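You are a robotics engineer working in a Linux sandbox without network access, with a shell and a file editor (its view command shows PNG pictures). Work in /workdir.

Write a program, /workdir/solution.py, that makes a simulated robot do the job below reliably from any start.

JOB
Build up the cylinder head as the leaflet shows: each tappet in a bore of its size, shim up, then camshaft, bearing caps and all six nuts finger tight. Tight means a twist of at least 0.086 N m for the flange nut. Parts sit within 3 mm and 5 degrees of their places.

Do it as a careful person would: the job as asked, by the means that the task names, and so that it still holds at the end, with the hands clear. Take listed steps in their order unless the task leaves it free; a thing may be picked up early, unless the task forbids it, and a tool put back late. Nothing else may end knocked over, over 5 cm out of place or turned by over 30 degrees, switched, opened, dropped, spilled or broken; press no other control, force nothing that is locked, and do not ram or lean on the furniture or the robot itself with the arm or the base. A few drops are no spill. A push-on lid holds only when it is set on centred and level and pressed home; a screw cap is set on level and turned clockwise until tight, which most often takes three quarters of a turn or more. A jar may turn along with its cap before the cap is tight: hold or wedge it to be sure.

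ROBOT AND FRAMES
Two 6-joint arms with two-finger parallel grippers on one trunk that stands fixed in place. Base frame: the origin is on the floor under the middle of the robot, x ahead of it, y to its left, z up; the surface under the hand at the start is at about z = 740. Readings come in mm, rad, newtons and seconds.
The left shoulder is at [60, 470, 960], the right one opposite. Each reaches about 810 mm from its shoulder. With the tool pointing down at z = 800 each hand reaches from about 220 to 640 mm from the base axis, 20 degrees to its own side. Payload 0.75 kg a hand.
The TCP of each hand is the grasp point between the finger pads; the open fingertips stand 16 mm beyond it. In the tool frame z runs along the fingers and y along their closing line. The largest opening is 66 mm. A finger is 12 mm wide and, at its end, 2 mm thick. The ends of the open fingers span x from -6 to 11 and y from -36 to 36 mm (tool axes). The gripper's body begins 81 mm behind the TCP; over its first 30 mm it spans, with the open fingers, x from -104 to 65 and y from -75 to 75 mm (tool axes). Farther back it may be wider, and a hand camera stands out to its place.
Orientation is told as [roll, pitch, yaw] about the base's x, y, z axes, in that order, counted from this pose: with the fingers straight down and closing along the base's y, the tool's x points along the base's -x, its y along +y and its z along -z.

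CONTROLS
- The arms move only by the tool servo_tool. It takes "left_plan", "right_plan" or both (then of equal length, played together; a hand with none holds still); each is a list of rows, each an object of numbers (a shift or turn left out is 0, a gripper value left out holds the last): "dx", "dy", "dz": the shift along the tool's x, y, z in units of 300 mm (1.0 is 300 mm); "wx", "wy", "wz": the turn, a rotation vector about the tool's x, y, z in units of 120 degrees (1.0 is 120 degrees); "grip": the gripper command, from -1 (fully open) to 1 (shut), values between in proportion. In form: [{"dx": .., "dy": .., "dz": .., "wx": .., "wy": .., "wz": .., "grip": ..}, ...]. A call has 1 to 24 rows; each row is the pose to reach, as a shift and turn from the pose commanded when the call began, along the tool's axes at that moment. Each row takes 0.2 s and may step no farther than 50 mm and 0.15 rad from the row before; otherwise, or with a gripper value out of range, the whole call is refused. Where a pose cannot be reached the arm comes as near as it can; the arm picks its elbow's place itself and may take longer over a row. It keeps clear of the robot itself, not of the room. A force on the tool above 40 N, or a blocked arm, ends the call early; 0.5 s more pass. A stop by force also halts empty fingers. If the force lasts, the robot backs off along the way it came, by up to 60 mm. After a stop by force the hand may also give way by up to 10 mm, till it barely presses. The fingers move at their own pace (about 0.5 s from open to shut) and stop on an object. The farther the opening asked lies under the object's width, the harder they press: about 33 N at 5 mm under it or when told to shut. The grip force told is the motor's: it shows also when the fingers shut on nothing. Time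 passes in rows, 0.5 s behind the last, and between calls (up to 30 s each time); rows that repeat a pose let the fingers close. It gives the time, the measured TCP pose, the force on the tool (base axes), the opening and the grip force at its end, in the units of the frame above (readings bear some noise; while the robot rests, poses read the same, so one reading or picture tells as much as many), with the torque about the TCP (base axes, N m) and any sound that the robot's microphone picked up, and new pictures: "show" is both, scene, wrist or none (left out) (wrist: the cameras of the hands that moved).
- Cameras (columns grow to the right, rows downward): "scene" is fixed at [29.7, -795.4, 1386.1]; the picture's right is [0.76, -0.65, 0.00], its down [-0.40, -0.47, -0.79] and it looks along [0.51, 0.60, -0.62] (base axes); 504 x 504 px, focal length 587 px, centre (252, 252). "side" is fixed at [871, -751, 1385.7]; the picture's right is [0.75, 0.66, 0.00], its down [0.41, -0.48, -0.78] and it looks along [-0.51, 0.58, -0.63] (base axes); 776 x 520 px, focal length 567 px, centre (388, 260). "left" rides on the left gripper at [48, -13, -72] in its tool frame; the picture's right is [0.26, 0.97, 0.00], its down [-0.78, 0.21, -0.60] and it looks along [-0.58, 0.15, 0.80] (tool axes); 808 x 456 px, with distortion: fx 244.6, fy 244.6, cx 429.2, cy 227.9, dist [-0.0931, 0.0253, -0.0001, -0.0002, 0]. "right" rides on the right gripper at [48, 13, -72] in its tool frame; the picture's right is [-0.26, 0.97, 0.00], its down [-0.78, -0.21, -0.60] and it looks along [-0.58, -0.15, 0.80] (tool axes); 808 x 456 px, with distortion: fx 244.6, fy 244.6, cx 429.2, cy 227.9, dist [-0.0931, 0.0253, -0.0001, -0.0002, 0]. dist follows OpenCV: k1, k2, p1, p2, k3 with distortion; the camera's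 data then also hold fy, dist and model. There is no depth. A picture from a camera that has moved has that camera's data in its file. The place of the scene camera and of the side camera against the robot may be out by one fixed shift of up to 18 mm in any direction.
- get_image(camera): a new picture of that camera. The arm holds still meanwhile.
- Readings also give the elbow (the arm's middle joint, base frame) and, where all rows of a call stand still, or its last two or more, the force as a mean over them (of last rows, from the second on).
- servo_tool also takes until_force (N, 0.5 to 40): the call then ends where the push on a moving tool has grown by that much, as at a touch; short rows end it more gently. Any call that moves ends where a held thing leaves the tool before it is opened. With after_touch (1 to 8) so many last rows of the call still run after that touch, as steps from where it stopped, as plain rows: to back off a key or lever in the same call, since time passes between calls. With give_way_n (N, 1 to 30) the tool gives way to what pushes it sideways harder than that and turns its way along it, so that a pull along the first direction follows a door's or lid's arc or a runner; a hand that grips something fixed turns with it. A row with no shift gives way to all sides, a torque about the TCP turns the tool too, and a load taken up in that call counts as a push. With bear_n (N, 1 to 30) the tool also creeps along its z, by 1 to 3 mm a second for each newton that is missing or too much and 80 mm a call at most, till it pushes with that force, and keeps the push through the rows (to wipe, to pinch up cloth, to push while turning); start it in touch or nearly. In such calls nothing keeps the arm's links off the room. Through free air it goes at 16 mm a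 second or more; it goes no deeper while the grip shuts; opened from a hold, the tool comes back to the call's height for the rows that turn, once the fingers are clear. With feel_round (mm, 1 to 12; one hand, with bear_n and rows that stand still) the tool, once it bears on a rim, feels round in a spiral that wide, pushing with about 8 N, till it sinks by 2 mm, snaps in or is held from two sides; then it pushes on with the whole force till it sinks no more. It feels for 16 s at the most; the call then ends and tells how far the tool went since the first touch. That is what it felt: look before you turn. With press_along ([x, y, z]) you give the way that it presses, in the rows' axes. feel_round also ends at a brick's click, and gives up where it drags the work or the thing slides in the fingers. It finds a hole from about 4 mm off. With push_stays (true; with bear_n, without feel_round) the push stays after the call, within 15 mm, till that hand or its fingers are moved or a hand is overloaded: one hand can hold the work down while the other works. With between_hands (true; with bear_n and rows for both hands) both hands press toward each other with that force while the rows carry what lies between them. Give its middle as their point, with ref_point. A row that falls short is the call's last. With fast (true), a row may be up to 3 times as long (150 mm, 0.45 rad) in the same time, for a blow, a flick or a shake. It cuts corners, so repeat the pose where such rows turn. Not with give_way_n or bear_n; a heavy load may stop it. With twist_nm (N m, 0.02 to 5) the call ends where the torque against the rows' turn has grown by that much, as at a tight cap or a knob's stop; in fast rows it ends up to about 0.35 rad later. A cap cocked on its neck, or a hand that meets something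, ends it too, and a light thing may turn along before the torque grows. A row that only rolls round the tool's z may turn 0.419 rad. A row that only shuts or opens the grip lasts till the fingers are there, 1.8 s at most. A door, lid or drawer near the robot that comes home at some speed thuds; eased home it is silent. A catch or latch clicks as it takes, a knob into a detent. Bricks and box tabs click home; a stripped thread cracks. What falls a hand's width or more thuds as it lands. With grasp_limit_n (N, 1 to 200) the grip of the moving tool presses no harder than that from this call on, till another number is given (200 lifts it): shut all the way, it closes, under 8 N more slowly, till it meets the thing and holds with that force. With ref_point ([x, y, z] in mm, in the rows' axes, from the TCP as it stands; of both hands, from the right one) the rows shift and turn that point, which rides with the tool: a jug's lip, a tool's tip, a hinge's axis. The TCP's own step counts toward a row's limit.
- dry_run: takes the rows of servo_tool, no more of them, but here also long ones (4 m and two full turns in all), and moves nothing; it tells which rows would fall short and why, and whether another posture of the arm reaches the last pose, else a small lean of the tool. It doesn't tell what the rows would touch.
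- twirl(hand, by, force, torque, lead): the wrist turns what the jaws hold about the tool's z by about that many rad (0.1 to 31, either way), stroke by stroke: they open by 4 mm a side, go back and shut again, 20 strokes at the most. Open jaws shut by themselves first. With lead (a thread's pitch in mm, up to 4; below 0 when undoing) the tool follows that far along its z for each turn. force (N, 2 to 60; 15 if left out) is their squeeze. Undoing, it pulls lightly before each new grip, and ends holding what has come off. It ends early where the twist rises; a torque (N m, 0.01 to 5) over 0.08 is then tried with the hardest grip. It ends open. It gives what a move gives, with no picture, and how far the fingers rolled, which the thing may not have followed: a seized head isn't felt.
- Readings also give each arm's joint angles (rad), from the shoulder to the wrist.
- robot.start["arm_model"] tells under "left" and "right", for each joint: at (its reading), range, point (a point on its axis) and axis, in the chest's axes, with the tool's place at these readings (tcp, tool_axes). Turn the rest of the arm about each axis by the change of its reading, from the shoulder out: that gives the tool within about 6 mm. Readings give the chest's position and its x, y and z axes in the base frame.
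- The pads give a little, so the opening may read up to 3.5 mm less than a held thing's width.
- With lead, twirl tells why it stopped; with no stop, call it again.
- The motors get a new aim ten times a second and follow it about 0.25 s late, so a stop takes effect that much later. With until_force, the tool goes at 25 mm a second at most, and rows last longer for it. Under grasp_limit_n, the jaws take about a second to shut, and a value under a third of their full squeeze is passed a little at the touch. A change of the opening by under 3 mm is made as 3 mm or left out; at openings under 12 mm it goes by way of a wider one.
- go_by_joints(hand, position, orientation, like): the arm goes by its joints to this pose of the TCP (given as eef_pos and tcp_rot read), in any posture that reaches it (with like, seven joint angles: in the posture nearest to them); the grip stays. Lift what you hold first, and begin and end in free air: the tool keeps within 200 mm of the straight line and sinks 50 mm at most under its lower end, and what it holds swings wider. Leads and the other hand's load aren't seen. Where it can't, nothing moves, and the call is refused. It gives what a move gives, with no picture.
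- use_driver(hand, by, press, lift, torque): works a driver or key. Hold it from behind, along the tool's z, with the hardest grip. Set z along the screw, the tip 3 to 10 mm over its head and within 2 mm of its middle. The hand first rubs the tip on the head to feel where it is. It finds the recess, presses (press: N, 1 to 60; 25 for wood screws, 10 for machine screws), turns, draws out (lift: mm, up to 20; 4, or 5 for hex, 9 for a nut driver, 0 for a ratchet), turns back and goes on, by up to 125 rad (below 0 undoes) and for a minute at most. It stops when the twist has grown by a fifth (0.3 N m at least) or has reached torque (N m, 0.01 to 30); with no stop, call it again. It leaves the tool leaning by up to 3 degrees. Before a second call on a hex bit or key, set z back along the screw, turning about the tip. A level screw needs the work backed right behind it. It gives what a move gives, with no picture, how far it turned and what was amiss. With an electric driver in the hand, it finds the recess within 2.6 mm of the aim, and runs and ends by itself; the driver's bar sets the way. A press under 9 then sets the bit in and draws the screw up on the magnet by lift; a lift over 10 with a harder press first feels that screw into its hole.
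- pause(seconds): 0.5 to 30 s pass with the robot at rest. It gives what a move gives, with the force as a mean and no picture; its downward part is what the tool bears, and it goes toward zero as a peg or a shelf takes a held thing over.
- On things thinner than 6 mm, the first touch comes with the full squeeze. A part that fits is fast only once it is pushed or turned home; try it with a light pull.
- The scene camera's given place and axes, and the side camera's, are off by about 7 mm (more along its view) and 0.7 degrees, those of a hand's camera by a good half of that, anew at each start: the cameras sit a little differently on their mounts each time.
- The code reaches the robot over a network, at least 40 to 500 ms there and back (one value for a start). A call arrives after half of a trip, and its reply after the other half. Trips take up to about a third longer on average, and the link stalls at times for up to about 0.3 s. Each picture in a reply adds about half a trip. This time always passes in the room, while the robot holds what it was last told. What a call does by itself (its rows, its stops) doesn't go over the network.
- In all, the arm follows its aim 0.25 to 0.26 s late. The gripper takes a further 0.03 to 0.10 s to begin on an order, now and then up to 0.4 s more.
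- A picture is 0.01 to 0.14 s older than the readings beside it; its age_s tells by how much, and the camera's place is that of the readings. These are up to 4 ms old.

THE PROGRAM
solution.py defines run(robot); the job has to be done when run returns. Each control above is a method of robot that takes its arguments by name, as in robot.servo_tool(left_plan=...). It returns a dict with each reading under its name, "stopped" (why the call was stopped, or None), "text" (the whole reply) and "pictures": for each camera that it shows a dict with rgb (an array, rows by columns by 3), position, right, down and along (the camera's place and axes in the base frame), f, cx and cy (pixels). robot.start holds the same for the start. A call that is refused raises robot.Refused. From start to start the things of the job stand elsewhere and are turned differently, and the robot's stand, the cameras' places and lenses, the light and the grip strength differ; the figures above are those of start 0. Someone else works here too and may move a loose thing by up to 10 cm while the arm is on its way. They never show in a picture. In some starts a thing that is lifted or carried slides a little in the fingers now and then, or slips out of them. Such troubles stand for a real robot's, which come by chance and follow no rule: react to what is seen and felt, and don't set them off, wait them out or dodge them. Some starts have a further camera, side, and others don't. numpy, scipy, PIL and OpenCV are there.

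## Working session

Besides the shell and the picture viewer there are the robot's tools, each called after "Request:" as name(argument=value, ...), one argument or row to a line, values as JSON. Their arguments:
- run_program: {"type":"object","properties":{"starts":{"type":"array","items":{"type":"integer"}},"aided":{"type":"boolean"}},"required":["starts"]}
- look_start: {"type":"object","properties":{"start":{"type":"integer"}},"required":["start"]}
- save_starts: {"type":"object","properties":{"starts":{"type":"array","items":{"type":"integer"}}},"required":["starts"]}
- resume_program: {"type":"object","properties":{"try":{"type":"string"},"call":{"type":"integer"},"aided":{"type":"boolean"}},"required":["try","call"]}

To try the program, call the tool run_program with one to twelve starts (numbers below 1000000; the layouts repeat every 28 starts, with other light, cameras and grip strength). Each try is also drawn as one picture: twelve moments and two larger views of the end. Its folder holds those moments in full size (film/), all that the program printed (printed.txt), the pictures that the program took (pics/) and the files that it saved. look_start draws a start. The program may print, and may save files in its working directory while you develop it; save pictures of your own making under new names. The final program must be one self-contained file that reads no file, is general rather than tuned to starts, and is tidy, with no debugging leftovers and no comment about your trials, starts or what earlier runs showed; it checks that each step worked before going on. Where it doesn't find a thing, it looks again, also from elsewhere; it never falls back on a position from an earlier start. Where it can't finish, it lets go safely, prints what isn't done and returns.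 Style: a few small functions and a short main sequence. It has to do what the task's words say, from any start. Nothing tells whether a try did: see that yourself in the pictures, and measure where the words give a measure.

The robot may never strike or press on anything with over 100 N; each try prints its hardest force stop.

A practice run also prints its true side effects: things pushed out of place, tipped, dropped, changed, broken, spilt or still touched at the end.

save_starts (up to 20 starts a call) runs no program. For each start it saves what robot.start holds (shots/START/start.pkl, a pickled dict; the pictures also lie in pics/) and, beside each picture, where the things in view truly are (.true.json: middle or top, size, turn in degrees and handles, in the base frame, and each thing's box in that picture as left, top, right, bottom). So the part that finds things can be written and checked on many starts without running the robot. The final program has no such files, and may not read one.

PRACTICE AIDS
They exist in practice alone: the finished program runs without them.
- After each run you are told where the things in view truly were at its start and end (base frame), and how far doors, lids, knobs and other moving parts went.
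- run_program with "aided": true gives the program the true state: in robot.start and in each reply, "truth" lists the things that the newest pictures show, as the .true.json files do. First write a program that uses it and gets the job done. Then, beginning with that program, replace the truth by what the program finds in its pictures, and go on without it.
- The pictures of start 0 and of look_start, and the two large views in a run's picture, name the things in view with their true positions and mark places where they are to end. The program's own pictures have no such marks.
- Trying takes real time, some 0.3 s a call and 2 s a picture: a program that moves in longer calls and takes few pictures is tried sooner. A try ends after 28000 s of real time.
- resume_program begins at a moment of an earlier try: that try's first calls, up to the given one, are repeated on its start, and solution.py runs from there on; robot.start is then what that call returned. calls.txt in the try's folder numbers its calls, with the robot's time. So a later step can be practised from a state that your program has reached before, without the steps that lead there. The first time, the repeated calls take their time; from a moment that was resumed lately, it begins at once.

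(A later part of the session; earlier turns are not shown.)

```bash
cd /workdir && cat src/7_job.py
```

```text
# ---------------------------------------------------------------- the job

BENCH_MIDDLE = np.array([500.0, -40.0, DECK])
CAMSHAFT_WEIGHT, THREAD_PITCH = 4.5, 1.25


def find_head(view, centre, span, yaws):
    frames = [upright(centre, yaw) for yaw in yaws]
    match = sweep(view, HEAD, frames, span, 6, [0.1, 0.1, 0.1, 40, 40, 40], 4)[0]
    trace("find_head", match[:2], match.frame[:3, 3]) #D
    return match.frame if match.share > 0.5 and match.count > 120 else None


def find_camshaft(view, frames):
    """Sweeps for the camshaft; as its lobes repeat, every other way of lining them up is tried too."""
    shape = CAMSHAFT.shape
    rough = sweep(view, shape, frames, 150, 6, STANDING, 3)[0]
    ways = itertools.product((0, np.pi), (-92, -52, -40, 0, 40, 52, 92), range(0, 360, 40)) if rough.count > 55 else ()
    guesses = [rough.frame @ upright(along * X, flip) @ turn(roll * DEG * X) for flip, along, roll in ways]
    return best([rough] + [fit([(view, shape)], guess, [0.3, 0.03, 0.05, 8, 8, 3]) for guess in guesses])


def calibrate_arm(arm, arms, gauge):
    """Finds the head, and learns from several sights of it how the arm's readings err."""
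    for along in (0, 120, -120):
        arm.swing(arm.vantage(BENCH_MIDDLE + along * Y, 330))
        seen = find_head(arm.view(), BENCH_MIDDLE + along * Y, 200, np.arange(66, 115, 6) * DEG)
        if seen is not None:
            break
    else:
        raise Trouble("the cylinder head was not found")
    gauge = gauge or Gauge(arms, upright([*seen[:2, 3], DECK], heading(seen)))
    gauge.add(arm, seen)
    for along, distance, *angles in ((0, 230, 45, 0, 0), (60, 200, 35, 35, 0), (-60, 200, 35, -35, 0),
                                     (60, 210, 5, 0, 50), (-60, 210, 5, 0, -50)):
        arm.swing(arm.vantage(carried(gauge.head, [along, 0, 30]), distance, *np.radians(angles)))
        seen = find_head(arm.view(), gauge.head[:3, 3], 24, [heading(gauge.head)])
        if seen is not None:
            trace("before", deviation(gauge.head, seen)) #D
            gauge.add(arm, seen)
    trace("offsets", np.degrees(arm.offsets), gauge.head[:3, 3], np.degrees(heading(gauge.head))) #D
    arm.swing(arm.parking)
    return gauge


class Job:
    def __init__(self, robot):
        self.arms = Arm(robot, "left"), Arm(robot, "right")
        self.scene, self.last_seen = Scene(self.arms, upright(BENCH_MIDDLE, 90 * DEG)), {}
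        self.lost, self.empty_spots, self.cradle_score = set(), [], 20
        self.drift, self.current = np.eye(4), None

    def calibrate(self):
        gauge = None
        for arm in self.arms:
            arm.jump(arm.parking)
            arm.find_mount()
        for arm in self.arms:
            gauge = calibrate_arm(arm, self.arms, gauge)
        self.scene.head = gauge.head
        beside = [330, 60, -60], [330, 20, -60], [20, 165, -60], [-330, 0, -60], [-330, 60, -60]
        self.last_seen = {kind.name: carried(gauge.head, offset) for kind, offset in zip(KINDS, beside)}

    # ------------------------------------------------------------ moving

    def park(self, arm):
        if length(arm.tool[:3, 3] - arm.parking[:3, 3]) > 60:
            self.cross(arm, arm.parking)

    def travel(self, arm, tool):
        self.park(self.arms[arm is self.arms[0]])
        self.drift = np.eye(4)
        self.cross(arm, tool)

    def cross(self, arm, tool):
        """Rises as far as the things on the way need, swings across and comes down to the pose."""
        points = gripper_points(arm.opening, arm.opening)
        if arm.load:
            points = np.r_[points, carried(inverse(arm.grasp), arm.load.kind.shape.skin())]
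        for height in range(780, 1060, 20):
            start, end = (arm.drawn_in(raised(frame, max(height - frame[2, 3], 0))) for frame in (arm.tool, tool))
            way = [start] + [links(arm.shoulder, motors + arm.offsets)[-1] for motors in arm.arc(start, end)]
            if self.scene.clearance(np.array(way), points, arm.load, 20).min() > 18:
                break
        trace("cross", arm.side, height, tool[:3, 3], level=1) #D
        if height > arm.tool[2, 3]:
            arm.slide(start, 12)
        arm.swing(end)
        if height > tool[2, 3]:
            arm.slide(tool, 10)

    def recover(self):
        """Gets the arms going again after a stop, and notes a part that has left the fingers."""
        for arm in self.arms:
            if arm.load and arm.opening < arm.hold.width - 6:
                self.forget(arm.load)
                arm.load, arm.weight = None, 0.0
            if arm.astray:
                arm.send([raised(arm.command, rise) for rise in range(8, 57, 8)])
                arm.jump(arm.drawn_in(raised(arm.tool, 20), EASY_REACH))

    # ------------------------------------------------------------ looking

    def look(self, arm):
        view = arm.view()
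        view.blinds += self.scene.things()
        return view

    def forget(self, part):
        trace("LOST", part.kind.name, part.frame[:3, 3], versus(part)) #D
        self.scene.parts.remove(part)
        self.last_seen[part.kind.name] = part.middle
        self.lost.add(part.kind.name)

    def note(self, view, kind, match):
        """Takes a match for a part of this sort, if it is sure and not in line with one that is known."""
        part, eye = Part(kind, match.frame), view.camera[:3, 3]
        share, count = (0.58, 140) if kind is CAMSHAFT else (0.75, 44)
        share += 0.07 * sum(length(part.middle - spot) < 10 for spot in self.empty_spots)
        known = any(length(np.cross(other.middle - eye, unit(part.middle - eye))) < 14 for other in self.scene.parts)
        if match.share > share and match.count > count and not known and self.scene.missing(kind):
            self.scene.parts.append(part)
            if kind.name not in self.lost:
                self.scene.first_places.append((kind, part.frame))
            trace("found", kind.name, match[:2], to_six(match.frame) * [57, 57, 57, 1, 1, 1], versus(part)) #D

    def survey(self, view, centre):
        """Adds what stands round this point and is not known yet; a part that was lost may lie in any way."""
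        yaws = heading(self.scene.head) + np.arange(-24, 25, 4) * DEG
        match = sweep(view, CRADLE, [upright([*centre, PLATE], yaw) for yaw in yaws], 150, 4, STANDING, 3)[0]
        if match.share > 0.6 and match.score > self.cradle_score:
            trace("cradle", match[:2], match.frame[:3, 3], np.degrees(heading(match.frame))) #D
            self.scene.cradle, self.cradle_score = match.frame, match.score
        for kind in KINDS:
            lost = kind.name in self.lost
            levels = [BENCH + 1] + [self.scene.head[2, 3]] * lost
            for lying, level in itertools.product(kind.rests if lost or kind is CAMSHAFT else kind.rests[:1], levels):
                frames = [upright([*centre, level], yaw) @ lying.frame for yaw in lying.yaws]
                if kind is CAMSHAFT and self.scene.missing(kind):
                    self.note(view, kind, find_camshaft(view, frames))
                elif self.scene.missing(kind):
                    for match in sweep(view, kind.shape, frames, 150, lying.step, STANDING, 12):
                        if -18 < match.frame[2, 3] - frames[0][2, 3] < 14:
                            self.note(view, kind, match)

    def search(self, kind, views):
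        """Looks over the bench, from where the parts of this sort are likeliest, until all are known."""
        offsets = sorted(itertools.product(range(-330, 331, 110), range(-900, 901, 180)), key=length)
        centres = [centre for centre in self.last_seen[kind.name][:2] + offsets
                   if 200 < centre[0] < self.scene.head[0, 3] + 230 and abs(centre[1]) < 620]
        for centre in centres[:views]:
            if not self.scene.missing(kind):
                return
            arm = self.arms[int(centre[1] < 0)]
            if arm.opening < 60:
                arm.grip(66)
            self.travel(arm, arm.vantage(np.r_[centre, BENCH + 15], 255, 10 * DEG))
            view = self.look(arm)
            keep("survey", view, arm, self, centre=centre) #D
            self.survey(view, centre)

    def locate(self, arm, part):
        """Finds a loose part again, close to where it was last seen."""
        view, before = self.look(arm), part.frame
        match = refind(view, part.kind.shape, [before], SEATED if part.kind is CAMSHAFT else STANDING)
        trace("locate", match[:2], deviation(part.frame, match.frame)) #D
        keep("locate", view, arm, self, part=part, match=match) #D
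        if match.share < (0.3 if part.kind is CAMSHAFT else 0.45) or match.count < 15:
            self.forget(part)
            self.empty_spots.append(part.middle)
            raise Trouble(f"the {part.kind.name} is not where it was")
        part.frame = match.frame
        if apart(before, part.frame)[0] > 10 * DEG:
            raise Trouble(f"the {part.kind.name} has turned")

    def find_drift(self, view):
        """Notes the small motion from where the head is known to be to where this picture has it."""
        head = self.scene.head
        pivot = shift(carried(inverse(head), view.camera[:3, 3] + 100 * view.camera[:3, 2]))
        match = fit([(view, HEAD)], self.drift @ head, [0.01, 0.01, 0.01, 2, 2, 2], pivot=pivot)
        trace("head", match[:2], deviation(self.scene.head, match.frame)) #D
        if match.count > 40 and match.share > 0.4:
            self.drift = match.frame @ inverse(head)

    def check_load(self, arm, by_head=False):
        """Finds how the part lies in the fingers, and where the head is; a part that has slid needs a new plan."""
        part, view = arm.load, self.look(arm)
        match = find_in_hand(view, part.kind.shape, part.frame, arm.grasp @ shift(PAD))
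        trace("in hand", match[:2], deviation(arm.hold.tool @ shift(PAD), inverse(match.frame) @ arm.tool @ shift(PAD)), "w", arm.opening) #D
        keep("hand", view, arm, self, part=part, match=match) #D
        if match.share > 0.3:
            part.frame, arm.grasp = match.frame, inverse(match.frame) @ arm.tool
        if np.any(apart(arm.hold.tool @ shift(PAD), arm.grasp @ shift(PAD)) > [7 * DEG, 4]):
            arm.hold = arm.hold._replace(tool=arm.grasp)
            raise Trouble(f"the {part.kind.name} has slid in the fingers")
        if by_head:
            self.find_drift(view)

    def inspect(self, arm, part, home):
        """Finds a part that was let go; gives how far over its home it sits, or infinity if it is not in line."""
        view = self.look(arm)
        self.find_drift(view)
        match = refind(view, part.kind.shape, [part.frame, self.drift @ home], SEATED)
        part.frame = inverse(self.drift) @ match.frame
        error = to_six(inverse(home) @ part.frame)
        trace("inspect", match[:2], error * [57, 57, 57, 1, 1, 1], versus(part)) #D
        keep("inspect", view, arm, self, part=part, match=match) #D
        if match.share < 0.3:
            self.forget(part)
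            raise Trouble(f"the {part.kind.name} is gone")
        tilt = length(error[1:3] if part.kind is CAMSHAFT else error[:2])
        return part.frame[2, 3] - home[2, 3] if length(error[3:5]) < 2.5 and tilt < 5 * DEG else np.inf

    # ------------------------------------------------------------ handling

    def take(self, arm, part, hold):
        part.frame = self.scene.choose_stop(arm, part, hold, [Stop(part.frame, 0, False)]).frame
        arm.grip(min(hold.width + 30, 66))
        self.travel(arm, raised(part.frame @ hold.tool, 45))
        self.locate(arm, part)
        arm.grip(self.scene.widest(part.frame @ hold.tool, hold.width, part))
        arm.slide(raised(part.frame @ hold.tool, 10))
        self.locate(arm, part)
        goal = carried(part.frame @ hold.tool, PAD)
        arm.centre(goal, PAD, 1.0)
        arm.lower(goal, PAD)
        self.locate(arm, part)
        error = to_six(shift(-PAD) @ inverse(arm.tool) @ part.frame @ hold.tool @ shift(PAD))
        trace("grasp error", error * [57, 57, 57, 1, 1, 1], versus(part)) #D
        if length(error[3:]) > 4:
            raise Trouble(f"the fingers missed the {part.kind.name}")
        arm.grip(0, 3)
        trace("shut", arm.opening, hold.width) #D
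        if not -3.5 < arm.opening - hold.width < 2.5:
            arm.let_go(hold.width + 8)
            raise Trouble(f"the fingers did not close on the {part.kind.name}")
        arm.grasp = hold.tool @ shift(PAD) @ inverse(from_six(error * [0, 1, 0, 1, 0, 1])) @ shift(-PAD)
        arm.load, arm.hold, arm.weight = part, hold, CAMSHAFT_WEIGHT * (part.kind is CAMSHAFT)
        for rise in (1, 35)[not arm.weight:]:
            arm.slide(raised(arm.tool, rise))
        self.check_load(arm)

    def put(self, arm, stop):
        """Sets the held part down at a stop and lets go; at its seat it first has to go in."""
        part, by_head = arm.load, stop.frame[2, 3] > DECK - 25
        guided, leeway = (part.kind.entry - part.kind.aim, part.kind.leeway) if stop.final else (0, 5)
        self.travel(arm, raised(stop.frame @ arm.grasp, guided + 25))
        self.check_load(arm, by_head)
        arm.slide(raised(self.drift @ stop.frame @ arm.grasp, guided + 8), 4)
        for within in (1.2, 0.4)[:1 + stop.final]:
            self.check_load(arm, by_head)
            spot, foot = (self.drift @ stop.frame)[:3, 3], inverse(arm.grasp)[:3, 3]
            arm.centre(spot + (guided + 3) * Z, foot, within)
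        arm.lower(spot - (0 if stop.final else 2) * Z, foot, guided)
        self.check_load(arm, by_head)
        trace("lowered", deviation(self.drift @ stop.frame, part.frame)) #D
        if part.frame[2, 3] - (self.drift @ stop.frame)[2, 3] > leeway:
            raise Trouble(f"the {part.kind.name} would not go down")
        arm.let_go(self.scene.widest(arm.tool, arm.opening + 1, part))
        arm.slide(raised(arm.tool, 35))

    def transfer(self, seat):
        """Makes the next move that brings a part nearer to its seat, and gives that part."""
        arm = next((arm for arm in self.arms if arm.load), None)
        if arm:
            part, stops = arm.load, self.scene.plan(arm.load, seat, True)[2]
        else:
            part = self.next_part(seat)
            arm, hold, stops = self.scene.plan(part, seat)
            self.take(arm, part, hold)
        stop = self.scene.choose_stop(arm, part, arm.hold, stops)
        trace("STOP", "seat" if stop.final else "relay", stop.frame[:3, 3], "lean", np.degrees(lean(stop.frame)), "hand", 180 - np.degrees(lean(stop.frame @ arm.hold.tool))) #D
        self.put(arm, stop)
        if stop.final:
            home = self.scene.head @ seat.frame
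            home = pose((home if part.kind in (LARGE, SMALL) else stop.frame)[:3, :3], home[:3, 3])
            if self.inspect(arm, part, home) < (NUT.entry - 2 if part.kind is NUT else 2.5):
                part.seat = seat
        else:
            part.frame = pose(stop.frame[:3, :3], part.frame[:3, 3])
        return part

    def next_part(self, seat):
        """The loose part for this seat: the one that is on its way, or else the nearest."""
        where = (self.scene.head @ seat.frame)[:3, 3]
        for views in (4, 60):
            self.search(seat.kind, views)
            loose = [part for part in self.scene.parts if part.kind is seat.kind and not part.seat]
            if loose:
                return min(loose, key=lambda part: length(part.middle - where) + 1000 * (part is not self.current))
        raise Missing(f"no further {seat.kind.name} was found")

    def fill(self, seat):
        """Moves parts until one sits in this seat, and tightens it if it is a nut."""
        for _ in range(8):
            part = next((part for part in self.scene.parts if part.seat is seat), None)
            if part:
                return self.tighten(part) if part.kind is NUT else None
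            self.current = self.transfer(seat)
        raise Trouble(f"the {seat.kind.name} does not sit right")

    def tighten(self, nut):
        """Runs a nut down in strokes of a sixth of a turn, until it stays and forces the fingers apart."""
        arm, hold, azimuth = self.scene.plan_strokes(nut)
        home = self.scene.head @ nut.seat.frame
        arm.grip(24)
        self.travel(arm, upright(nut.frame[:3, 3] + 28 * Z, azimuth - SIXTH / 2) @ hold.tool)
        height = np.clip(self.inspect(arm, nut, pose(nut.frame[:3, :3], home[:3, 3])), 0, NUT.entry)
        foot, angle = upright((self.drift @ home)[:3, 3], azimuth), (azimuth - heading(nut.frame)) % SIXTH
        trace("TIGHTEN", arm.side, tilt_of(hold), np.degrees(azimuth), np.degrees(angle), float(height)) #D
        arm.slide(foot @ upright(height * Z, -angle) @ hold.tool, 4)
        arm.grip(0)
        arm.follow(arm.stroke(raised(foot, height), hold.tool, angle, SIXTH))
        for _ in range(60):
            tight = arm.ratchet(raised(foot, height), hold.tool, height < 1.2)
            height = max(height - THREAD_PITCH / 6, 0)
            if tight:
                break
        arm.let_go(24)
        arm.slide(raised(arm.tool, 30))
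        nut.frame = upright(foot[:3, 3], heading(arm.tool))
        if not (self.inspect(arm, nut, upright(home[:3, 3], heading(arm.tool))) < 2 and tight):
            raise Trouble("the flange nut is not tight")

    # ------------------------------------------------------------ persisting

    def persist(self, tries, step, *arguments):
        """Does a step, and begins it again when it goes wrong."""
        for left in reversed(range(tries)):
            try:
                self.recover()
                return step(*arguments)
            except Trouble as trouble:
                trace("TROUBLE", trouble) #D
                self.troubled(trouble) #D
                if isinstance(trouble, Missing) or not left:
                    raise

    def withdraw(self, arm):
        """Puts down what the hand still holds and takes it out of the way."""
        if arm.load:
            stops = [Stop(frame, 0, False) for frame in self.scene.relays(arm.load)]
            self.put(arm, self.scene.choose_stop(arm, arm.load, arm.hold, stops))
        arm.grip(min(arm.opening + 8, 66))
        self.park(arm)


def run(robot):
    robot = Spy(robot) #D
    job, undone = Job(robot), list(SEATS)
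    try:
        job.persist(3, job.calibrate)
        for kind in KINDS:
            job.persist(3, job.search, kind, 8)
        save(job, "found") #D
        for seat in SEATS:
            job.persist(15, job.fill, seat)
            del undone[0]
            save(job, "seat%d" % (15 - len(undone))) #D
    except Trouble as trouble:
        print(f"Stopped: {trouble}. Not done:", ", ".join(seat.kind.name for seat in undone))
    for arm in job.arms:
        with contextlib.suppress(Trouble):
            job.persist(3, job.withdraw, arm)
    trace("END", len(undone)) #D
```

```bash
cd /workdir && cat src/2_shapes.py src/3_vision.py
```

```text
# ---------------------------------------------------------------- models

def brightness(rgb):
    return rgb @ np.float32([0.45, 0.45, 0.1])


def whiteness(rgb):
    """Measured partly by ratios, so that steel shows its edges whatever it mirrors."""
    return 0.7 * rgb.min(2) + 25 * np.log(rgb.min(2) + 10)


def warmth(rgb):
    return rgb[..., 0] - 0.6 * rgb[..., 2]


def shade(rgb):
    return 16 * np.sqrt(rgb.max(2))


def woodiness(rgb):
    return 2 * np.clip(rgb[..., :2].min(2) - rgb[..., 2], 16, 50)


def not_black(rgb):
    return np.minimum(rgb.max(2), 130)


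class Shape:
    """The edges that a thing shows in a picture, and the solids that it is made of.

    An edge sample holds: point, tangent, way into its face, the face's normal, and
    whether that face is brighter (1), darker (-1) or either (0) than what lies beyond.
    """

    def __init__(self, colour=brightness):
        self.colour = colour
        self.edges, self.outlines, self.blocks, self.rods, self.pits = [], [], [], [], []
        self.low, self.high = np.full(3, np.inf), np.full(3, -np.inf)

    def line(self, start, end, inward, normal, sign, count):
        start, end = np.array(start, float), np.array(end, float)
        for part in (np.arange(count) + 0.5) / count:
            self.edges.append(np.r_[start + part * (end - start), unit(end - start), inward, normal, sign])

    def ring(self, centre, radius, sign, count, axis=Z):
        first = np.cross(Y, axis)
        for angle in np.arange(count) * 2 * np.pi / count:
            out = first * np.cos(angle) + np.cross(axis, first) * np.sin(angle)
            self.edges.append(np.r_[centre + radius * out, np.cross(axis, out), -out, axis, sign])

    def groove(self, low, high, radius, count):
        for angle in np.arange(count) * 2 * np.pi / count:
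            out, along = turn(angle * Z)[:3, :2].T
            for height, inward in ((low, Z), (high, -Z)):
                self.edges.append(np.r_[radius * out + height * Z, along, inward, unit(out - 0.15 * Z), -1])

    def box(self, corner, opposite):
        low, high = np.minimum(corner, opposite), np.maximum(corner, opposite)
        self.blocks.append((np.r_[np.eye(3), -np.eye(3)], np.r_[high, -low]))
        self.low, self.high = np.minimum(self.low, low), np.maximum(self.high, high)

    def rod(self, start, end, radius, sign=0, counts=None):
        """A cylinder; counts tells how many samples its sides and its two ends get."""
        start, end = np.array(start, float), np.array(end, float)
        self.rods.append((start, end, radius))
        girth = radius * (1 - unit(end - start))
        self.low, self.high = np.minimum(self.low, start - girth), np.maximum(self.high, end + girth)
        if counts:
            self.outlines.append((start, end, radius, sign, counts))

    @property
    def middle(self):
        return (self.low + self.high) / 2

    def skin(self):
        """Points on the box that encloses the thing."""
        ticks = [np.linspace(low, high, 2 + int((high - low) / 20)) for low, high in zip(self.low, self.high)]
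        return np.array(list(itertools.product(*ticks)))

    def samples(self, eye):
        rows = [np.reshape(self.edges, (-1, 13))]
        for start, end, radius, sign, counts in self.outlines:
            axis = unit(end - start)
            along = (eye - start) @ axis
            across = eye - start - along * axis
            front = unit(across)
            side = np.cross(axis, front)
            limit = np.arccos(min(radius / (length(across) + 1e-6), 1))
            parts = (np.arange(counts[0])[:, None] + 0.5) / max(counts[0], 1)
            for way in (-1, 1):
                out = front * np.cos(limit) + way * side * np.sin(limit)
                rows.append(np.c_[start + parts * (end - start) + radius * out,
                                  np.tile(np.r_[axis, -out, front, sign], (counts[0], 1))])
            for centre, count, inward in ((start, counts[1], axis), (end, counts[2], -axis)):
                parts = (2 * np.arange(count)[:, None] + 1) / max(count, 1) - 1
                facing = (eye - centre) @ inward < 0
                angles = np.pi + parts * (np.pi - limit) if facing else parts * limit
                out = front * np.cos(angles) + side * np.sin(angles)
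                rows.append(np.c_[centre + radius * out, np.cross(axis, out), -out if facing else 0 * out + inward,
                                  np.tile(np.r_[unit(eye - centre), sign], (count, 1))])
        return np.vstack(rows)

    def hides(self, points, eye, margin=-0.3):
        """Which points the solids hide from the eye."""
        rays = eye - points + 1e-9
        hidden, sunk = np.zeros((2, len(points)), bool)
        for centre, radius in self.pits:
            rise = (centre[2] - points[:, 2]) / rays[:, 2]
            inside = (length((points - centre)[:, :2]) < radius + 0.1) & (rise > 1e-4)
            hidden |= inside & (length((points + rise[:, None] * rays - centre)[:, :2]) > radius - 1)
            sunk |= inside
        for index, (normals, limits) in enumerate(self.blocks):
            speed = rays @ normals.T
            cross = (limits + margin - points @ normals.T) / speed
            enter, leave = np.where(speed < 0, cross, 0).max(1), np.where(speed > 0, cross, 1).min(1)
            hidden |= (leave > np.maximum(enter, 0)) & ~(sunk & (index == 0))
        for start, end, radius in self.rods:
            axis = unit(end - start)
            along, speed = (points - start) @ axis, rays @ axis
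            ends = np.array([-margin - along, length(end - start) + margin - along]) / speed
            enter, leave = np.maximum(ends.min(0), 0), np.minimum(ends.max(0), 1)
            off, drift = points - start - along[:, None] * axis, rays - speed[:, None] * axis
            nearest = np.clip(-(off * drift).sum(1) / ((drift ** 2).sum(1) + 1e-9), enter, leave)
            hidden |= (leave > enter) & (length(off + nearest[:, None] * drift) < radius + margin)
        return hidden

    def distance(self, points):
        """How far each point lies from the solids."""
        gaps = [length(np.maximum(points @ normals.T - limits, 0)) for normals, limits in self.blocks]
        for start, end, radius in self.rods:
            axis = unit(end - start)
            along = (points - start) @ axis
            across = length(points - start - along[..., None] * axis) - radius
            gaps.append(np.hypot(np.maximum(across, 0), np.maximum(np.maximum(-along, along - length(end - start)), 0)))
        return np.min(gaps, axis=0)


BENCH, TRAY_FLOOR, PLATE, DECK = 740.0, 744.0, 751.0, 814.0
SADDLES, STUD_SIDE, BORE_SIDE = (-92.0, 0.0, 92.0), 23.0, 26.1
SADDLE_TOP, STUD_TOP, BORE_DEPTH = 28.9, 61.3, 15.3
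FINGERTIP = 16.8


def head_shape():
    """Origin in the middle of the deck, x towards the sprocket end."""
    shape = Shape()
    shape.box([-146.3, -59.6, BENCH - DECK], [146.3, 59.6, 0])
    for way in (-1, 1):
        shape.line([way * 146.3, -50, 0], [way * 146.3, 50, 0], -way * X, Z, 1, 20)
        shape.line([-146.3, way * 59.6, 4.3], [146.3, way * 59.6, 4.3], -way * Y, Z, 1, 40)
        shape.box([-146.3, way * 52.6, 0], [146.3, way * 59.6, 4.3])
        for along in (-119.1, -101.1, 101.1, 119.1):
            shape.ring(np.array([along, way * 74, -58.7]), 4.9, 1, 6)
    for saddle in SADDLES:
        for along, radius in ((saddle + BORE_SIDE, 17.0), (saddle - BORE_SIDE, 14.55)):
            shape.ring(along * X, radius, -1, 32)
            shape.ring(along * X - BORE_DEPTH * Z, 8.4, -1, 16)
            shape.pits.append((along * X, radius))
        shape.box([saddle - 8, -31.7, 0], [saddle + 8, 31.7, SADDLE_TOP - 12.2])
        for way in (-1, 1):
            face, end, top = saddle + way * 7.75, way * 31.7, SADDLE_TOP
            shape.box([saddle - 8, way * 9.8, 0], [saddle + 8, end, top])
            shape.rod([saddle, way * STUD_SIDE, top], [saddle, way * STUD_SIDE, STUD_TOP], 3.65, -1, (8, 4, 6))
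            shape.line([face, -31.7, 0], [face, 31.7, 0], Z, way * X, -1, 12)
            shape.line([saddle - 7, end, 0], [saddle + 7, end, 0], Z, way * Y, -1, 4)
            shape.line([saddle - 7, end, top], [saddle + 7, end, top], -Z, way * Y, -1, 4)
            shape.line([saddle - 7, way * 12.2, top], [saddle + 7, way * 12.2, top], way * Y, Z, 1, 4)
            for side in (-1, 1):
                shape.line([face, side * 12.2, top], [face, side * 31.7, top], -Z, way * X, -1, 5)
                shape.line([face, side * 31.7, 0], [face, side * 31.7, top], -side * Y, way * X, 0, 5)
    return shape


def finger_shape(opening):
    """Both fingers in the tool frame; each is a wedge that widens away from its tip."""
    shape = Shape(not_black)
    shape.low, shape.high = np.array([-30, -80, -90]), np.array([30, 80, FINGERTIP])
    for way in (-1, 1):
        inner = opening / 2 + 0.15
        tip = np.array([0, way * inner, FINGERTIP])
        far, near = np.array([-0.36, way * 0.099, -1]), np.array([0.21, way * 0.412, -1])
        shape.line(tip + 7.1 * X, tip - 0.8 * X, -Z, -Z, -1, 8)
        shape.line(tip - 1.53 * X + far, tip - 1.53 * X + 50 * far, X, X - Z, -1, 24)
        corner = tip + [7.8, way * 2.88, 0]
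        shape.line(corner + near, corner + 33 * near, -X, -X - Z, -1, 24)
        normals = unit(np.array([Z, [1, 0, 0.21], [-1, 0, 0.36], [0, -way, -0.099], [0, way, 0.412]]))
        shape.blocks.append((normals, (normals * [tip, corner, tip - 1.53 * X, tip, corner]).sum(1)))
    return shape


def tappet_shape(radius):
    shape = Shape(whiteness)
    shape.rod(0 * Z, 27 * Z, radius)
    shape.ring(27 * Z, radius - 0.4, 1, 30)
    shape.ring(27 * Z, radius - 2.62, -1, 42)
    shape.groove(12, 15, radius, 30)
    return shape


def cap_shape():
    shape = Shape(whiteness)
    shape.box([-7.9, -31.85, 0], [7.9, 31.85, 20])
    for way in (-1, 1):
        shape.line([way * 7.9, -31, 20], [way * 7.9, 31, 20], -way * X, Z, 1, 20)
        shape.line([-7, way * 31.85, 20], [7, way * 31.85, 20], -way * Y, Z, 1, 8)
        shape.ring(np.array([0, way * STUD_SIDE, 20]), 4.45, -1, 16)
    return shape


def nut_shape():
    shape = Shape(warmth)
    shape.rod(0 * Z, 12 * Z, 6.6)
    shape.ring(12 * Z, 4.08, -1, 30)
    for side in range(6):
        out, along = turn(side * 60 * DEG * Z)[:3, :2].T
        shape.line(6.66 * out - 3.2 * along + 12 * Z, 6.66 * out + 3.2 * along + 12 * Z, -out, Z, 1, 5)
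    return shape


def camshaft_shape():
    """Origin in the middle journal, x towards the sprocket, the outer lobes' noses up."""
    shape = Shape(shade)
    shape.rod(-133.3 * X, 173.7 * X, 12, 0, (40, 0, 0))
    lobes = [saddle + way * BORE_SIDE for saddle in SADDLES for way in (-1, 1)]
    for lobe, roll in zip(lobes, (0, 120, 120, -120, -120, 0)):
        nose = turn(roll * DEG * X)[:3, 2]
        for out, radius, count in ((0, 15.9, 10), (9, 11.2, 8), (17.3, 6.2, 6)):
            shape.rod((lobe - 6) * X + out * nose, (lobe + 6) * X + out * nose, radius, -1, (3, count, count))
        for way in (-1, 1):
            shape.ring((lobe + 6 * way) * X, 12, 1, 20, way * X)
    for collar in (81, 103):
        shape.rod((collar - 1.5) * X, (collar + 1.5) * X, 15.5)
    return with_sprocket(shape)


def with_sprocket(shape):
    shape.rod(157.7 * X, 167 * X, 28, -1, (2, 20, 20))
    return shape


def cradle_shape():
    """Origin in the middle of the plate's top."""
    shape = Shape(woodiness)
    shape.box([-114.5, -27.5, BENCH - PLATE], [114.5, 27.5, 0])
    for way in (-1, 1):
        shape.line([-114, way * 27.5, 0], [114, way * 27.5, 0], -way * Y, Z, 1, 30)
        shape.line([way * 114.5, -27, 0], [way * 114.5, 27, 0], -way * X, Z, 1, 16)
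    for post in (-92, 46):
        shape.box([post - 5.5, -25, 0], [post + 5.5, 25, 30])
    return shape


def slab_shape(corner, opposite):
    shape = Shape()
    shape.box(corner, opposite)
    return shape


def gripper_points(closed, opening):
    """Points on the skin of the hand, with the fingers anywhere between the two openings."""
    points = []
    for back in (0, 2, 5, 9, 14, 20, 26, 33, 40, 47, 54, 61, 70, 80):
        thin = -1.5 - 0.36 * min(back, 60), 7.8 + 0.21 * min(back, 60) + 8 * (48 < back < 70)
        wide = np.linspace(closed / 2 + 0.1 * back, opening / 2 + 2.3 + 0.41 * min(back, 48), 2 + (back > 5))
        points += itertools.product(np.linspace(*thin, 3 + back // 30), [*wide, *-wide], [FINGERTIP - back])
    points += itertools.product((-22, 25), np.linspace(-77, 77, 11), (-81, -100))
    points += itertools.product((-30, 30), (-35, 35), (-130, -165, -200))
    bumps = (47, -80), (57, -70), (66, -80), (57, -90), (35, -80), (-50, -112), (-75, -102), (-104, -90), (-124, -125)
    return np.array(points + [(x, y, z) for x, z in bumps for y in (-24, -8, 8, 24)])


HEAD, CRADLE, SPROCKET = head_shape(), cradle_shape(), with_sprocket(Shape(shade))
BEAM, LEAFLET = slab_shape([-150, -650, BENCH], [205, 650, 915]), slab_shape([-220, -60, 0], [260, 0, 310])


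# ---------------------------------------------------------------- vision

STANDING, SEATED = [0.004, 0.004, 0.2, 8, 8, 2], [0.03, 0.03, 0.1, 3, 3, 5]
LOOSE, IN_HAND = [0.1, 0.1, 0.1, 6, 6, 6], [0.02, 0.04, 0.02, 2, 0.7, 2]


class View:
    """A picture with its camera's pose and the things (shape, pose) that may block its sight."""

    def __init__(self, picture, camera, blinds=()):
        self.rgb, self.camera, self.blinds = picture["rgb"], camera, list(blinds)
        self.focal = np.array([picture["f"], picture.get("fy", picture["f"])])
        self.centre = np.array([picture["cx"], picture["cy"]]) - 0.5
        self.lens = picture.get("dist", np.zeros(5))
        self.size = np.array(self.rgb.shape[1::-1])
        self.cache = {}

    def pixels(self, points):
        """Where points of the base frame appear; far outside if they are out of sight."""
        local = carried(inverse(self.camera), points)
        flat = local[..., :2] / np.maximum(local[..., 2:], 1)
        square = (flat ** 2).sum(-1, keepdims=True)
        flat = flat * (1 + square * (self.lens[0] + square * self.lens[1]))
        return np.where((local[..., 2:] > 15) & (square < 4.4), flat * self.focal + self.centre, -99)

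    def grey(self, colour):
        if colour not in self.cache:
            self.cache[colour] = cv2.GaussianBlur(colour(self.rgb.astype(np.float32)), (0, 0), 0.6)
        return self.cache[colour]

    def slopes(self, colour, blur):
        """The way in which the picture gets brighter, with strong edges all counted alike."""
        if (colour, blur) not in self.cache:
            grey = cv2.GaussianBlur(self.grey(colour), (0, 0), blur)
            slopes = np.dstack([cv2.Sobel(grey, -1, 1, 0), cv2.Sobel(grey, -1, 0, 1)]) * (blur / 3.2)
            slopes /= length(slopes)[..., None] + 25
            self.cache[colour, blur] = np.pad(slopes[1:-1, 1:-1], ((1, 1), (1, 1), (0, 0)))
        return self.cache[colour, blur]

    def shows(self, points, own=None):
        """Which points are in the picture and not behind anything but their own shape."""
        pixels = self.pixels(points)
        seen = ((pixels > 3) & (pixels < self.size - 4)).all(1)
        for shape, frame in self.blinds:
            local = carried(inverse(frame), np.r_[points[seen], self.camera[None, :3, 3]])
            if shape is not own and np.all((local.max(0) > shape.low) & (local.min(0) < shape.high)):
                seen[seen] = ~shape.hides(local[:-1], local[-1], 0.5)
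        return seen

    def edges(self, shape, frame, blind=True):
        """The visible samples: points, pixels, the way to the brighter side, and whether that is known."""
        eye = carried(inverse(frame), self.camera[:3, 3])
        rows = shape.samples(eye)
        rows = rows[(unit(eye - rows[:, :3]) * rows[:, 9:12]).sum(1) > 0.08]
        if shape.colour is not not_black:
            rows = rows[~shape.hides(rows[:, :3], eye)]
        if blind:
            rows = rows[self.shows(carried(frame, rows[:, :3]), shape)]
        pixels, along, inward = (self.pixels(carried(frame, rows[:, :3] + 0.1 * step))
                                 for step in (0, rows[:, 3:6], rows[:, 6:9]))
        normals = unit((along - pixels)[:, ::-1] * [-1, 1])
        flipped = ((inward - pixels) * normals).sum(1) * np.where(rows[:, 12] < 0, -1, 1) < 0
        return rows[:, :3], pixels, np.where(flipped[:, None], -normals, normals), rows[:, 12] != 0


def seek(grey, pixels, normals, signed, reach):
    """How far along its normal each sample's edge lies in the picture, and how strong it is."""
    steps = np.arange(-reach - 1, reach + 1.01, 0.5)
    profile = 0
    for aside in (-1, 0, 1):
        spots = (pixels + aside * normals[:, ::-1] * [-1, 1])[:, None] + steps[:, None] * normals[:, None]
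        profile += cv2.remap(grey, spots.astype(np.float32), None, cv2.INTER_LINEAR, borderMode=cv2.BORDER_REPLICATE) / 3
    rise = profile[:, 2:] - profile[:, :-2]
    rise = np.where(signed[:, None], rise, np.abs(rise))
    before, middle, after, steps = rise[:, :-2], rise[:, 1:-1], rise[:, 2:], steps[2:-2]
    peaks = (middle >= after) & (middle > before) & (middle > 4)
    merit = peaks * np.sqrt(np.abs(middle)) * np.exp(-0.7 * (steps / reach) ** 2)
    top = np.arange(len(pixels)), merit.argmax(1)
    bend = np.minimum(before[top] - 2 * middle[top] + after[top], -1e-6)
    return steps[top[1]] + np.clip((before[top] - after[top]) / bend, -1, 1) / 4, middle[top] * peaks[top]


class Match(namedtuple("Match", "count share frame")):
    """How many of a shape's visible samples, and what share of them, lie on edges in this pose."""

    @property
    def score(self):
        return self.count * self.share


def best(matches):
    return max(matches, key=lambda match: match.score)


def fit(sights, guess, spread, reaches=(6, 4, 3, 2, 2), pivot=np.eye(4)):
    """Moves a pose till the edges lie on those of the pictures; sights are pairs (view, shape).

    spread tells how far it may turn about and shift along the pivot's axes, which ride with the shape.
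    A seventh unknown takes up how far blur lets all bright faces bleed into the dark.
    """
    start, drift, stiffness = guess @ pivot, np.zeros(7), np.diag(0.5 / np.square([*spread, 0.15]))
    for reach in reaches:
        frames = start @ [from_six(drift[:6] + way) for way in np.eye(7, 6, -1) * 1e-4] @ inverse(pivot)
        rows = []
        for view, shape in sights:
            points, pixels, normals, signed = view.edges(shape, frames[0])
            if len(points) < 8:
                return Match(0, 0.0, guess)
            rates = ((view.pixels(carried(frames[1:], points)) - pixels) * normals).sum(2) * 1e4
            rows.append(np.r_[seek(view.grey(shape.colour), pixels, normals, signed, reach), rates, [signed]])
        (gaps, strength), rates = np.split(np.hstack(rows), [2])
        step = np.zeros(7)
        for _ in range(6):
            trusted = rates * np.minimum(strength / 20, 1) / (1 + ((gaps - step @ rates) * 4 / reach) ** 2)
            step = np.linalg.solve(trusted @ rates.T + stiffness, trusted @ gaps - stiffness @ drift)
        drift[:6] += step[:6]
    found = (strength > 6) & (np.abs(gaps - step @ rates) < 1)
    return Match(found.sum(), found.mean(), start @ from_six(drift[:6]) @ inverse(pivot))


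def sweep(view, shape, frames, span, step, spread, tries):
    """Shifts these poses over a level grid and fits the shape where it matches best; the best comes first."""
    ticks = np.arange(-span, span + 0.1, step)
    grid = np.stack(np.meshgrid(ticks, ticks, [0]), -1)[:, :, 0]
    pitch = step * view.focal[0] / length(frames[0][:3, 3] - view.camera[:3, 3])
    slopes, merits = view.slopes(shape.colour, round(np.clip(0.6 * pitch, 1, 3), 1)), []
    for frame in frames:
        points, _, normals, signed = view.edges(shape, frame, blind=False)
        chosen = np.flatnonzero(signed)[::1 + signed.sum() // 64]
        merit = np.zeros(grid.shape[:2])
        for point, normal in zip(carried(frame, points[chosen]), normals[chosen]):
            rise = cv2.remap(slopes, view.pixels(point + grid).astype(np.float32), None, cv2.INTER_LINEAR) @ normal
            merit += rise * np.abs(rise) / len(chosen)
        merits.append(merit)
    merit, which = np.max(merits, axis=0), np.argmax(merits, axis=0)
    peaks = np.argwhere((merit >= cv2.dilate(merit, np.ones((5, 5)))) & (merit > 0))
    peaks = sorted(map(tuple, peaks), key=lambda peak: -merit[peak])[:tries]
    reaches = (int(1.5 * pitch) + 3, 4, 3, 2, 2)
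    guesses = [shift(grid[peak]) @ frames[which[peak]] for peak in peaks] or frames[:1]
    matches = [fit([(view, shape)], guess, spread, reaches, pose(guess[:3, :3].T, shape.middle)) for guess in guesses]
    return sorted(matches, key=lambda match: -match.score)


def refind(view, shape, guesses, spread):
    """Finds a thing close to one of these poses; it counts as tipped only if that matches clearly better."""
    pivot = pose(guesses[0][:3, :3].T, shape.middle)
    plain = best([fit([(view, shape)], guess, spread, pivot=pivot) for guess in guesses]
                 + sweep(view, shape, guesses, 9, 1.5, spread, 2))
    if plain.share > 0.85:
        return plain
    tips = [turn(tilt * DEG * turn(way * DEG * Z)[:3, 0]) for tilt in (0, 10, 20, 30) for way in range(0, 360, 30)]
    tipped = sweep(view, shape, guesses[0] @ pivot @ tips[11:] @ inverse(pivot), 12, 1.5, LOOSE, 4)[0]
    return tipped if tipped.score > 1.25 * plain.score else plain


def find_in_hand(view, shape, guess, pivot):
    """Finds a part that may have slid between the pads, or turned about their closing line (the pivot's y)."""
    plain = fit([(view, shape)], guess, IN_HAND, (8, 5, 3, 2, 2), pivot)
    turns = [turn(angle * DEG * Y) for angle in range(-48, 49, 4)]
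    rough = sweep(view, shape, guess @ pivot @ turns @ inverse(pivot), 10.5, 1.5, LOOSE, 4)[0]
    slip = from_six(to_six(inverse(guess @ pivot) @ rough.frame @ pivot) * [0, 1, 0, 1, 0, 1])
    slid = fit([(view, shape)], guess @ pivot @ slip @ inverse(pivot), IN_HAND, pivot=pivot)
    return slid if slid.score > 1.15 * plain.score else plain
```

```bash
cd /workdir && cat dev/build.py dev/go.sh dev/y2.py dev/y3.py dev/ed.py dev/br.sh dev/tr.sh; cat dev/p1.py dev/p2.py; ls dev; ls
```

```text
import sys,glob,re
# build.py final | dev [experiment.py]
mode=sys.argv[1]
src=''.join(open(f).read() for f in sorted(glob.glob('/workdir/src/[0-9]*.py')))
if mode=='final':
    src=''.join(l for l in src.splitlines(True) if not l.rstrip().endswith('#D'))
    src=re.sub(r'\n{4,}','\n\n\n',src).rstrip()+'\n'
    open('/workdir/solution.py','w').write(src)
else:
    src+='\n'+open('/workdir/dev/dbg.py').read()
    open('/workdir/dev/core.py','w').write(src)
    if len(sys.argv)>2: open('/workdir/solution.py','w').write(src+'\n'+open(sys.argv[2]).read())
cd /workdir; cat dev/lab.py dev/$1 > tmp/exp.py; python3 dev/build.py dev tmp/exp.py; python3 -m py_compile solution.py && echo built
_STATE.update(most=12,last=1700)
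def run(robot):
    robot=Spy(robot);job=Job(robot);job.calibrate();job.search(CAMSHAFT,8)
    cam=[p for p in job.scene.parts if p.kind is CAMSHAFT][0];save(job,'cam')
    arm,hold,stops=job.scene.plan(cam,SEATS[6])
    slide=arm.slide
    def stop(tool,pace=6):
        if arm.load: raise Missing('x')
        slide(tool,pace)
    arm.slide=stop
    try: job.take(arm,cam,hold)
    except Missing: pass
    arm.slide=slide
    def ramp(n,step,joint=1):
        for k in range(n):
            q=joint_angles(arm.shoulder,arm.command);q[joint]-=step
            try: arm.send([links(arm.shoulder,q)[-1]]*2)
            except Trouble as t: trace('T',arm.reply['text']);break
            trace('M',arm.reply[arm.side+'_moment'])
    ramp(6,0.012,2)
    ramp(26,0.012)
    trace('END')
def sub(f,a,b):
    import glob
    f=glob.glob('/workdir/src/%s_*.py'%f)[0] if isinstance(f,int) else f
    s=open(f).read(); assert s.count(a)==1,(f,s.count(a),a); open(f,'w').write(s.replace(a,b))
def cut(f,start,end,b):
    import glob
    f=glob.glob('/workdir/src/%s_*.py'%f)[0] if isinstance(f,int) else f
    s=open(f).read(); assert s.count(start)==1,(f,s.count(start),start); i=s.index(start); j=s.index(end,i+1) if end else len(s); open(f,'w').write(s[:i]+b+s[j:])
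# brief trace: sh br.sh RUN from to [extra-exclude]
sh /workdir/dev/tr.sh $1 "^[0-9]* *(send|before|find_head|cross|centre|lower |cradle|locate|in hand|head |shut|mount|offsets|SAVED|grasp|found${4:+|$4})" 400 | awk -v a=${2:-0} -v b=${3:-99999} '$1>=a && $1<=b' | sed 's/TRUE \[\([^]]*\)\] yaw [^ ]* tilt \([^ ]*\) off.*/T[\1] \2/; s/\.0\([],]\)/\1/g; s/stopped in row.*hand): //; s/; the commanded.*//' | cut -c1-120
cut -c1-${3:-170} /workdir/runs/$1*/trace.txt | sed 's/^\[\([0-9]*\) [^]]*\]/\1/' | grep -Ev "${2:-send|settle}"
from core import *
import os,pickle,sys,time,core
lay=pickle.load(open('/workdir/tmp/layouts2.pkl','rb'))
class FA(Arm):
    def __init__(s,side):
        s.side=side;s.way=1 if side=='left' else -1;s.shoulder=np.array([60.,470*s.way,960]);s.offsets=np.zeros(6);s.load=None
def scene(s,dx=0):
    H,th=lay[s];H=upright([H[0,3]+dx,H[1,3],DECK],90*DEG if H.shape!=(4,4) else heading(H))
    S=Scene([FA('left'),FA('right')],H)
    for t in th:
        k=KIND[t['name']]
        if k is CAMSHAFT:
            F=upright(t['centre'],np.radians(t['yaw']+180))@shift(-20.2*X)@turn(np.radians(t['tilt'])*X)
            S.cradle=upright([*F[:2,3],PLATE],heading(F)) if t['centre'][2]>775 else upright([H[0,3]-155,H[1,3],PLATE],90*DEG)
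        else: F=upright([*t['centre'][:2],744],np.radians(t['yaw']))
        S.parts.append(Part(k,F));S.first_places.append((k,F))
    return S
def route(S,part,seat):
    txt=''
    try:
        for k in range(5):
            arm,h,stops=S.plan(part,seat);p=S.choose_stop(arm,part,h,[Stop(part.frame,0,0)]).frame@h.tool
            st=S.choose_stop(arm,part,h,stops);q=st.frame@h.tool
            txt+='%s%d'%(arm.side[0],tilt_of(h))
            if part.fallen or seat.kind is CAMSHAFT: txt+='[%d,%d]'%tuple(round(180-np.degrees(lean(f))) for f in(p,q))
            e=S.effort(arm,np.array([p,q]),h.width,part).max()
            if e>.6: txt+='(%.1f)'%e
            l=np.degrees(lean(st.frame));txt+='/%d'%round(l) if l>1 else ''
            if st.final: break
            part.frame=st.frame;txt+='d' if part.frame[2,3]>800 else 'c' if abs(part.frame[2,3]-751)<1 else 't'
    except Trouble: txt+='XXX'
    return txt
if __name__=='__main__':
  for s in map(int,sys.argv[1:]):
    S=scene(s);o=[];t0=time.time()
    for seat in SEATS[:int(os.environ.get('N',16))]:
        w=(S.head@seat.frame)[:3,3]
        part=min((p for p in S.parts if p.kind is seat.kind and not p.seated),key=lambda p:length(p.middle-w))
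        txt=route(S,part,seat)
        part.frame=S.head@seat.frame;part.seated=True
        if seat.kind is NUT:
            part.frame=raised(part.frame,7.5)
            try: a,h,az=S.plan_strokes(part);txt+='%s%d'%(a.side[0].upper(),tilt_of(h))
            except Trouble: txt+='YYY'
            part.frame=raised(part.frame,-7.5)
        o.append(txt)
    print(s,S.head[:2,3].round(),' '.join(o),'%.0fs'%(time.time()-t0),flush=True)
import sys; sys.path.insert(0,'/workdir/dev')
from core import *
import pickle
def job_of(run,name):
    class R: start=pickle.load(open('/workdir/shots/0/start.pkl','rb'))
    return load(R,'/workdir/runs/%s/%s.pkl'%(run,name))
if __name__=='__main__':
  for run in sys.argv[1:]:
    job=job_of(run,'seat5');S=job.scene
    cam=[p for p in S.parts if p.kind is CAMSHAFT][0]
    print(run,'head',S.head[:3,3],'cam',cam.frame[:3,3],np.degrees(heading(cam.frame)),'roll',np.degrees(np.arctan2(cam.frame[2,1],cam.frame[2,2])),'cradle',None if S.cradle is None else S.cradle[:3,3],[np.degrees(a.offsets) for a in job.arms])
    H=CAMSHAFT.holds;goals=[g.frame for g in S.goals(SEATS[6],True)]
    for arm in job.arms:
        E=S.efforts(arm,cam,H,[cam.frame,*goals])
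        tools=np.array([cam.frame@h.tool for h in H]);room=np.minimum(arm.room(tools),arm.room(raised(tools,40)))
        steep=np.degrees(np.pi-lean(tools))
        print(' ',arm.side,'finite at pick',np.isfinite(E[0]).sum(),'at goals',np.isfinite(E[1:]).sum(1),'both',np.isfinite(E[0]+E[1:].min(0)).sum(),'room>0 at pick',((room>0)&(steep<60)).sum())
        ok=np.flatnonzero((room>0)&(steep<60)&np.isfinite(E[1:].min(0)))
        rows=[]
        for i in ok:
            pts=gripper_points(H[i].width,H[i].width+5);w=carried(tools[i],pts);mar=np.clip(-pts[:,2]/8-4,0,12)
            g=[((s.distance(carried(inverse(f),w))-mar).min(),n) for n,(s,f) in enumerate(S.things(cam))]+[((w[:,2]-BENCH+1-mar).min(),-1)]
            rows.append((min(g),i,steep[i].round(),room[i].round(2),E[1:,i].min().round(2)))
        for r in sorted(rows,reverse=True)[:4]: print('    ',r)
__pycache__
base.py
br.sh
build.py
bundle.py
cal1.py
cal2.py
core.py
dbg.py
ed.py
f1.py
f2.py
f3.py
feas.py
fingerfit.py
geo.py
go.sh
headfit.py
kin.py
lab.py
layouts.py
m1.py
m2.py
m3.py
m4.py
mosaic.py
p1.py
p2.py
sheet.py
tr.sh
vis.py
w1.py
w2.py
w3.py
w4.py
w5.py
x1.py
x2.py
x3.py
x4.py
x5.py
x6.py
x7.py
x8.py
x9.py
xarm.py
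y1.py
y2.py
y3.py
zoom.py
__pycache__
dev
pics
runs
shots
solution.py
src
start0
tmp
```

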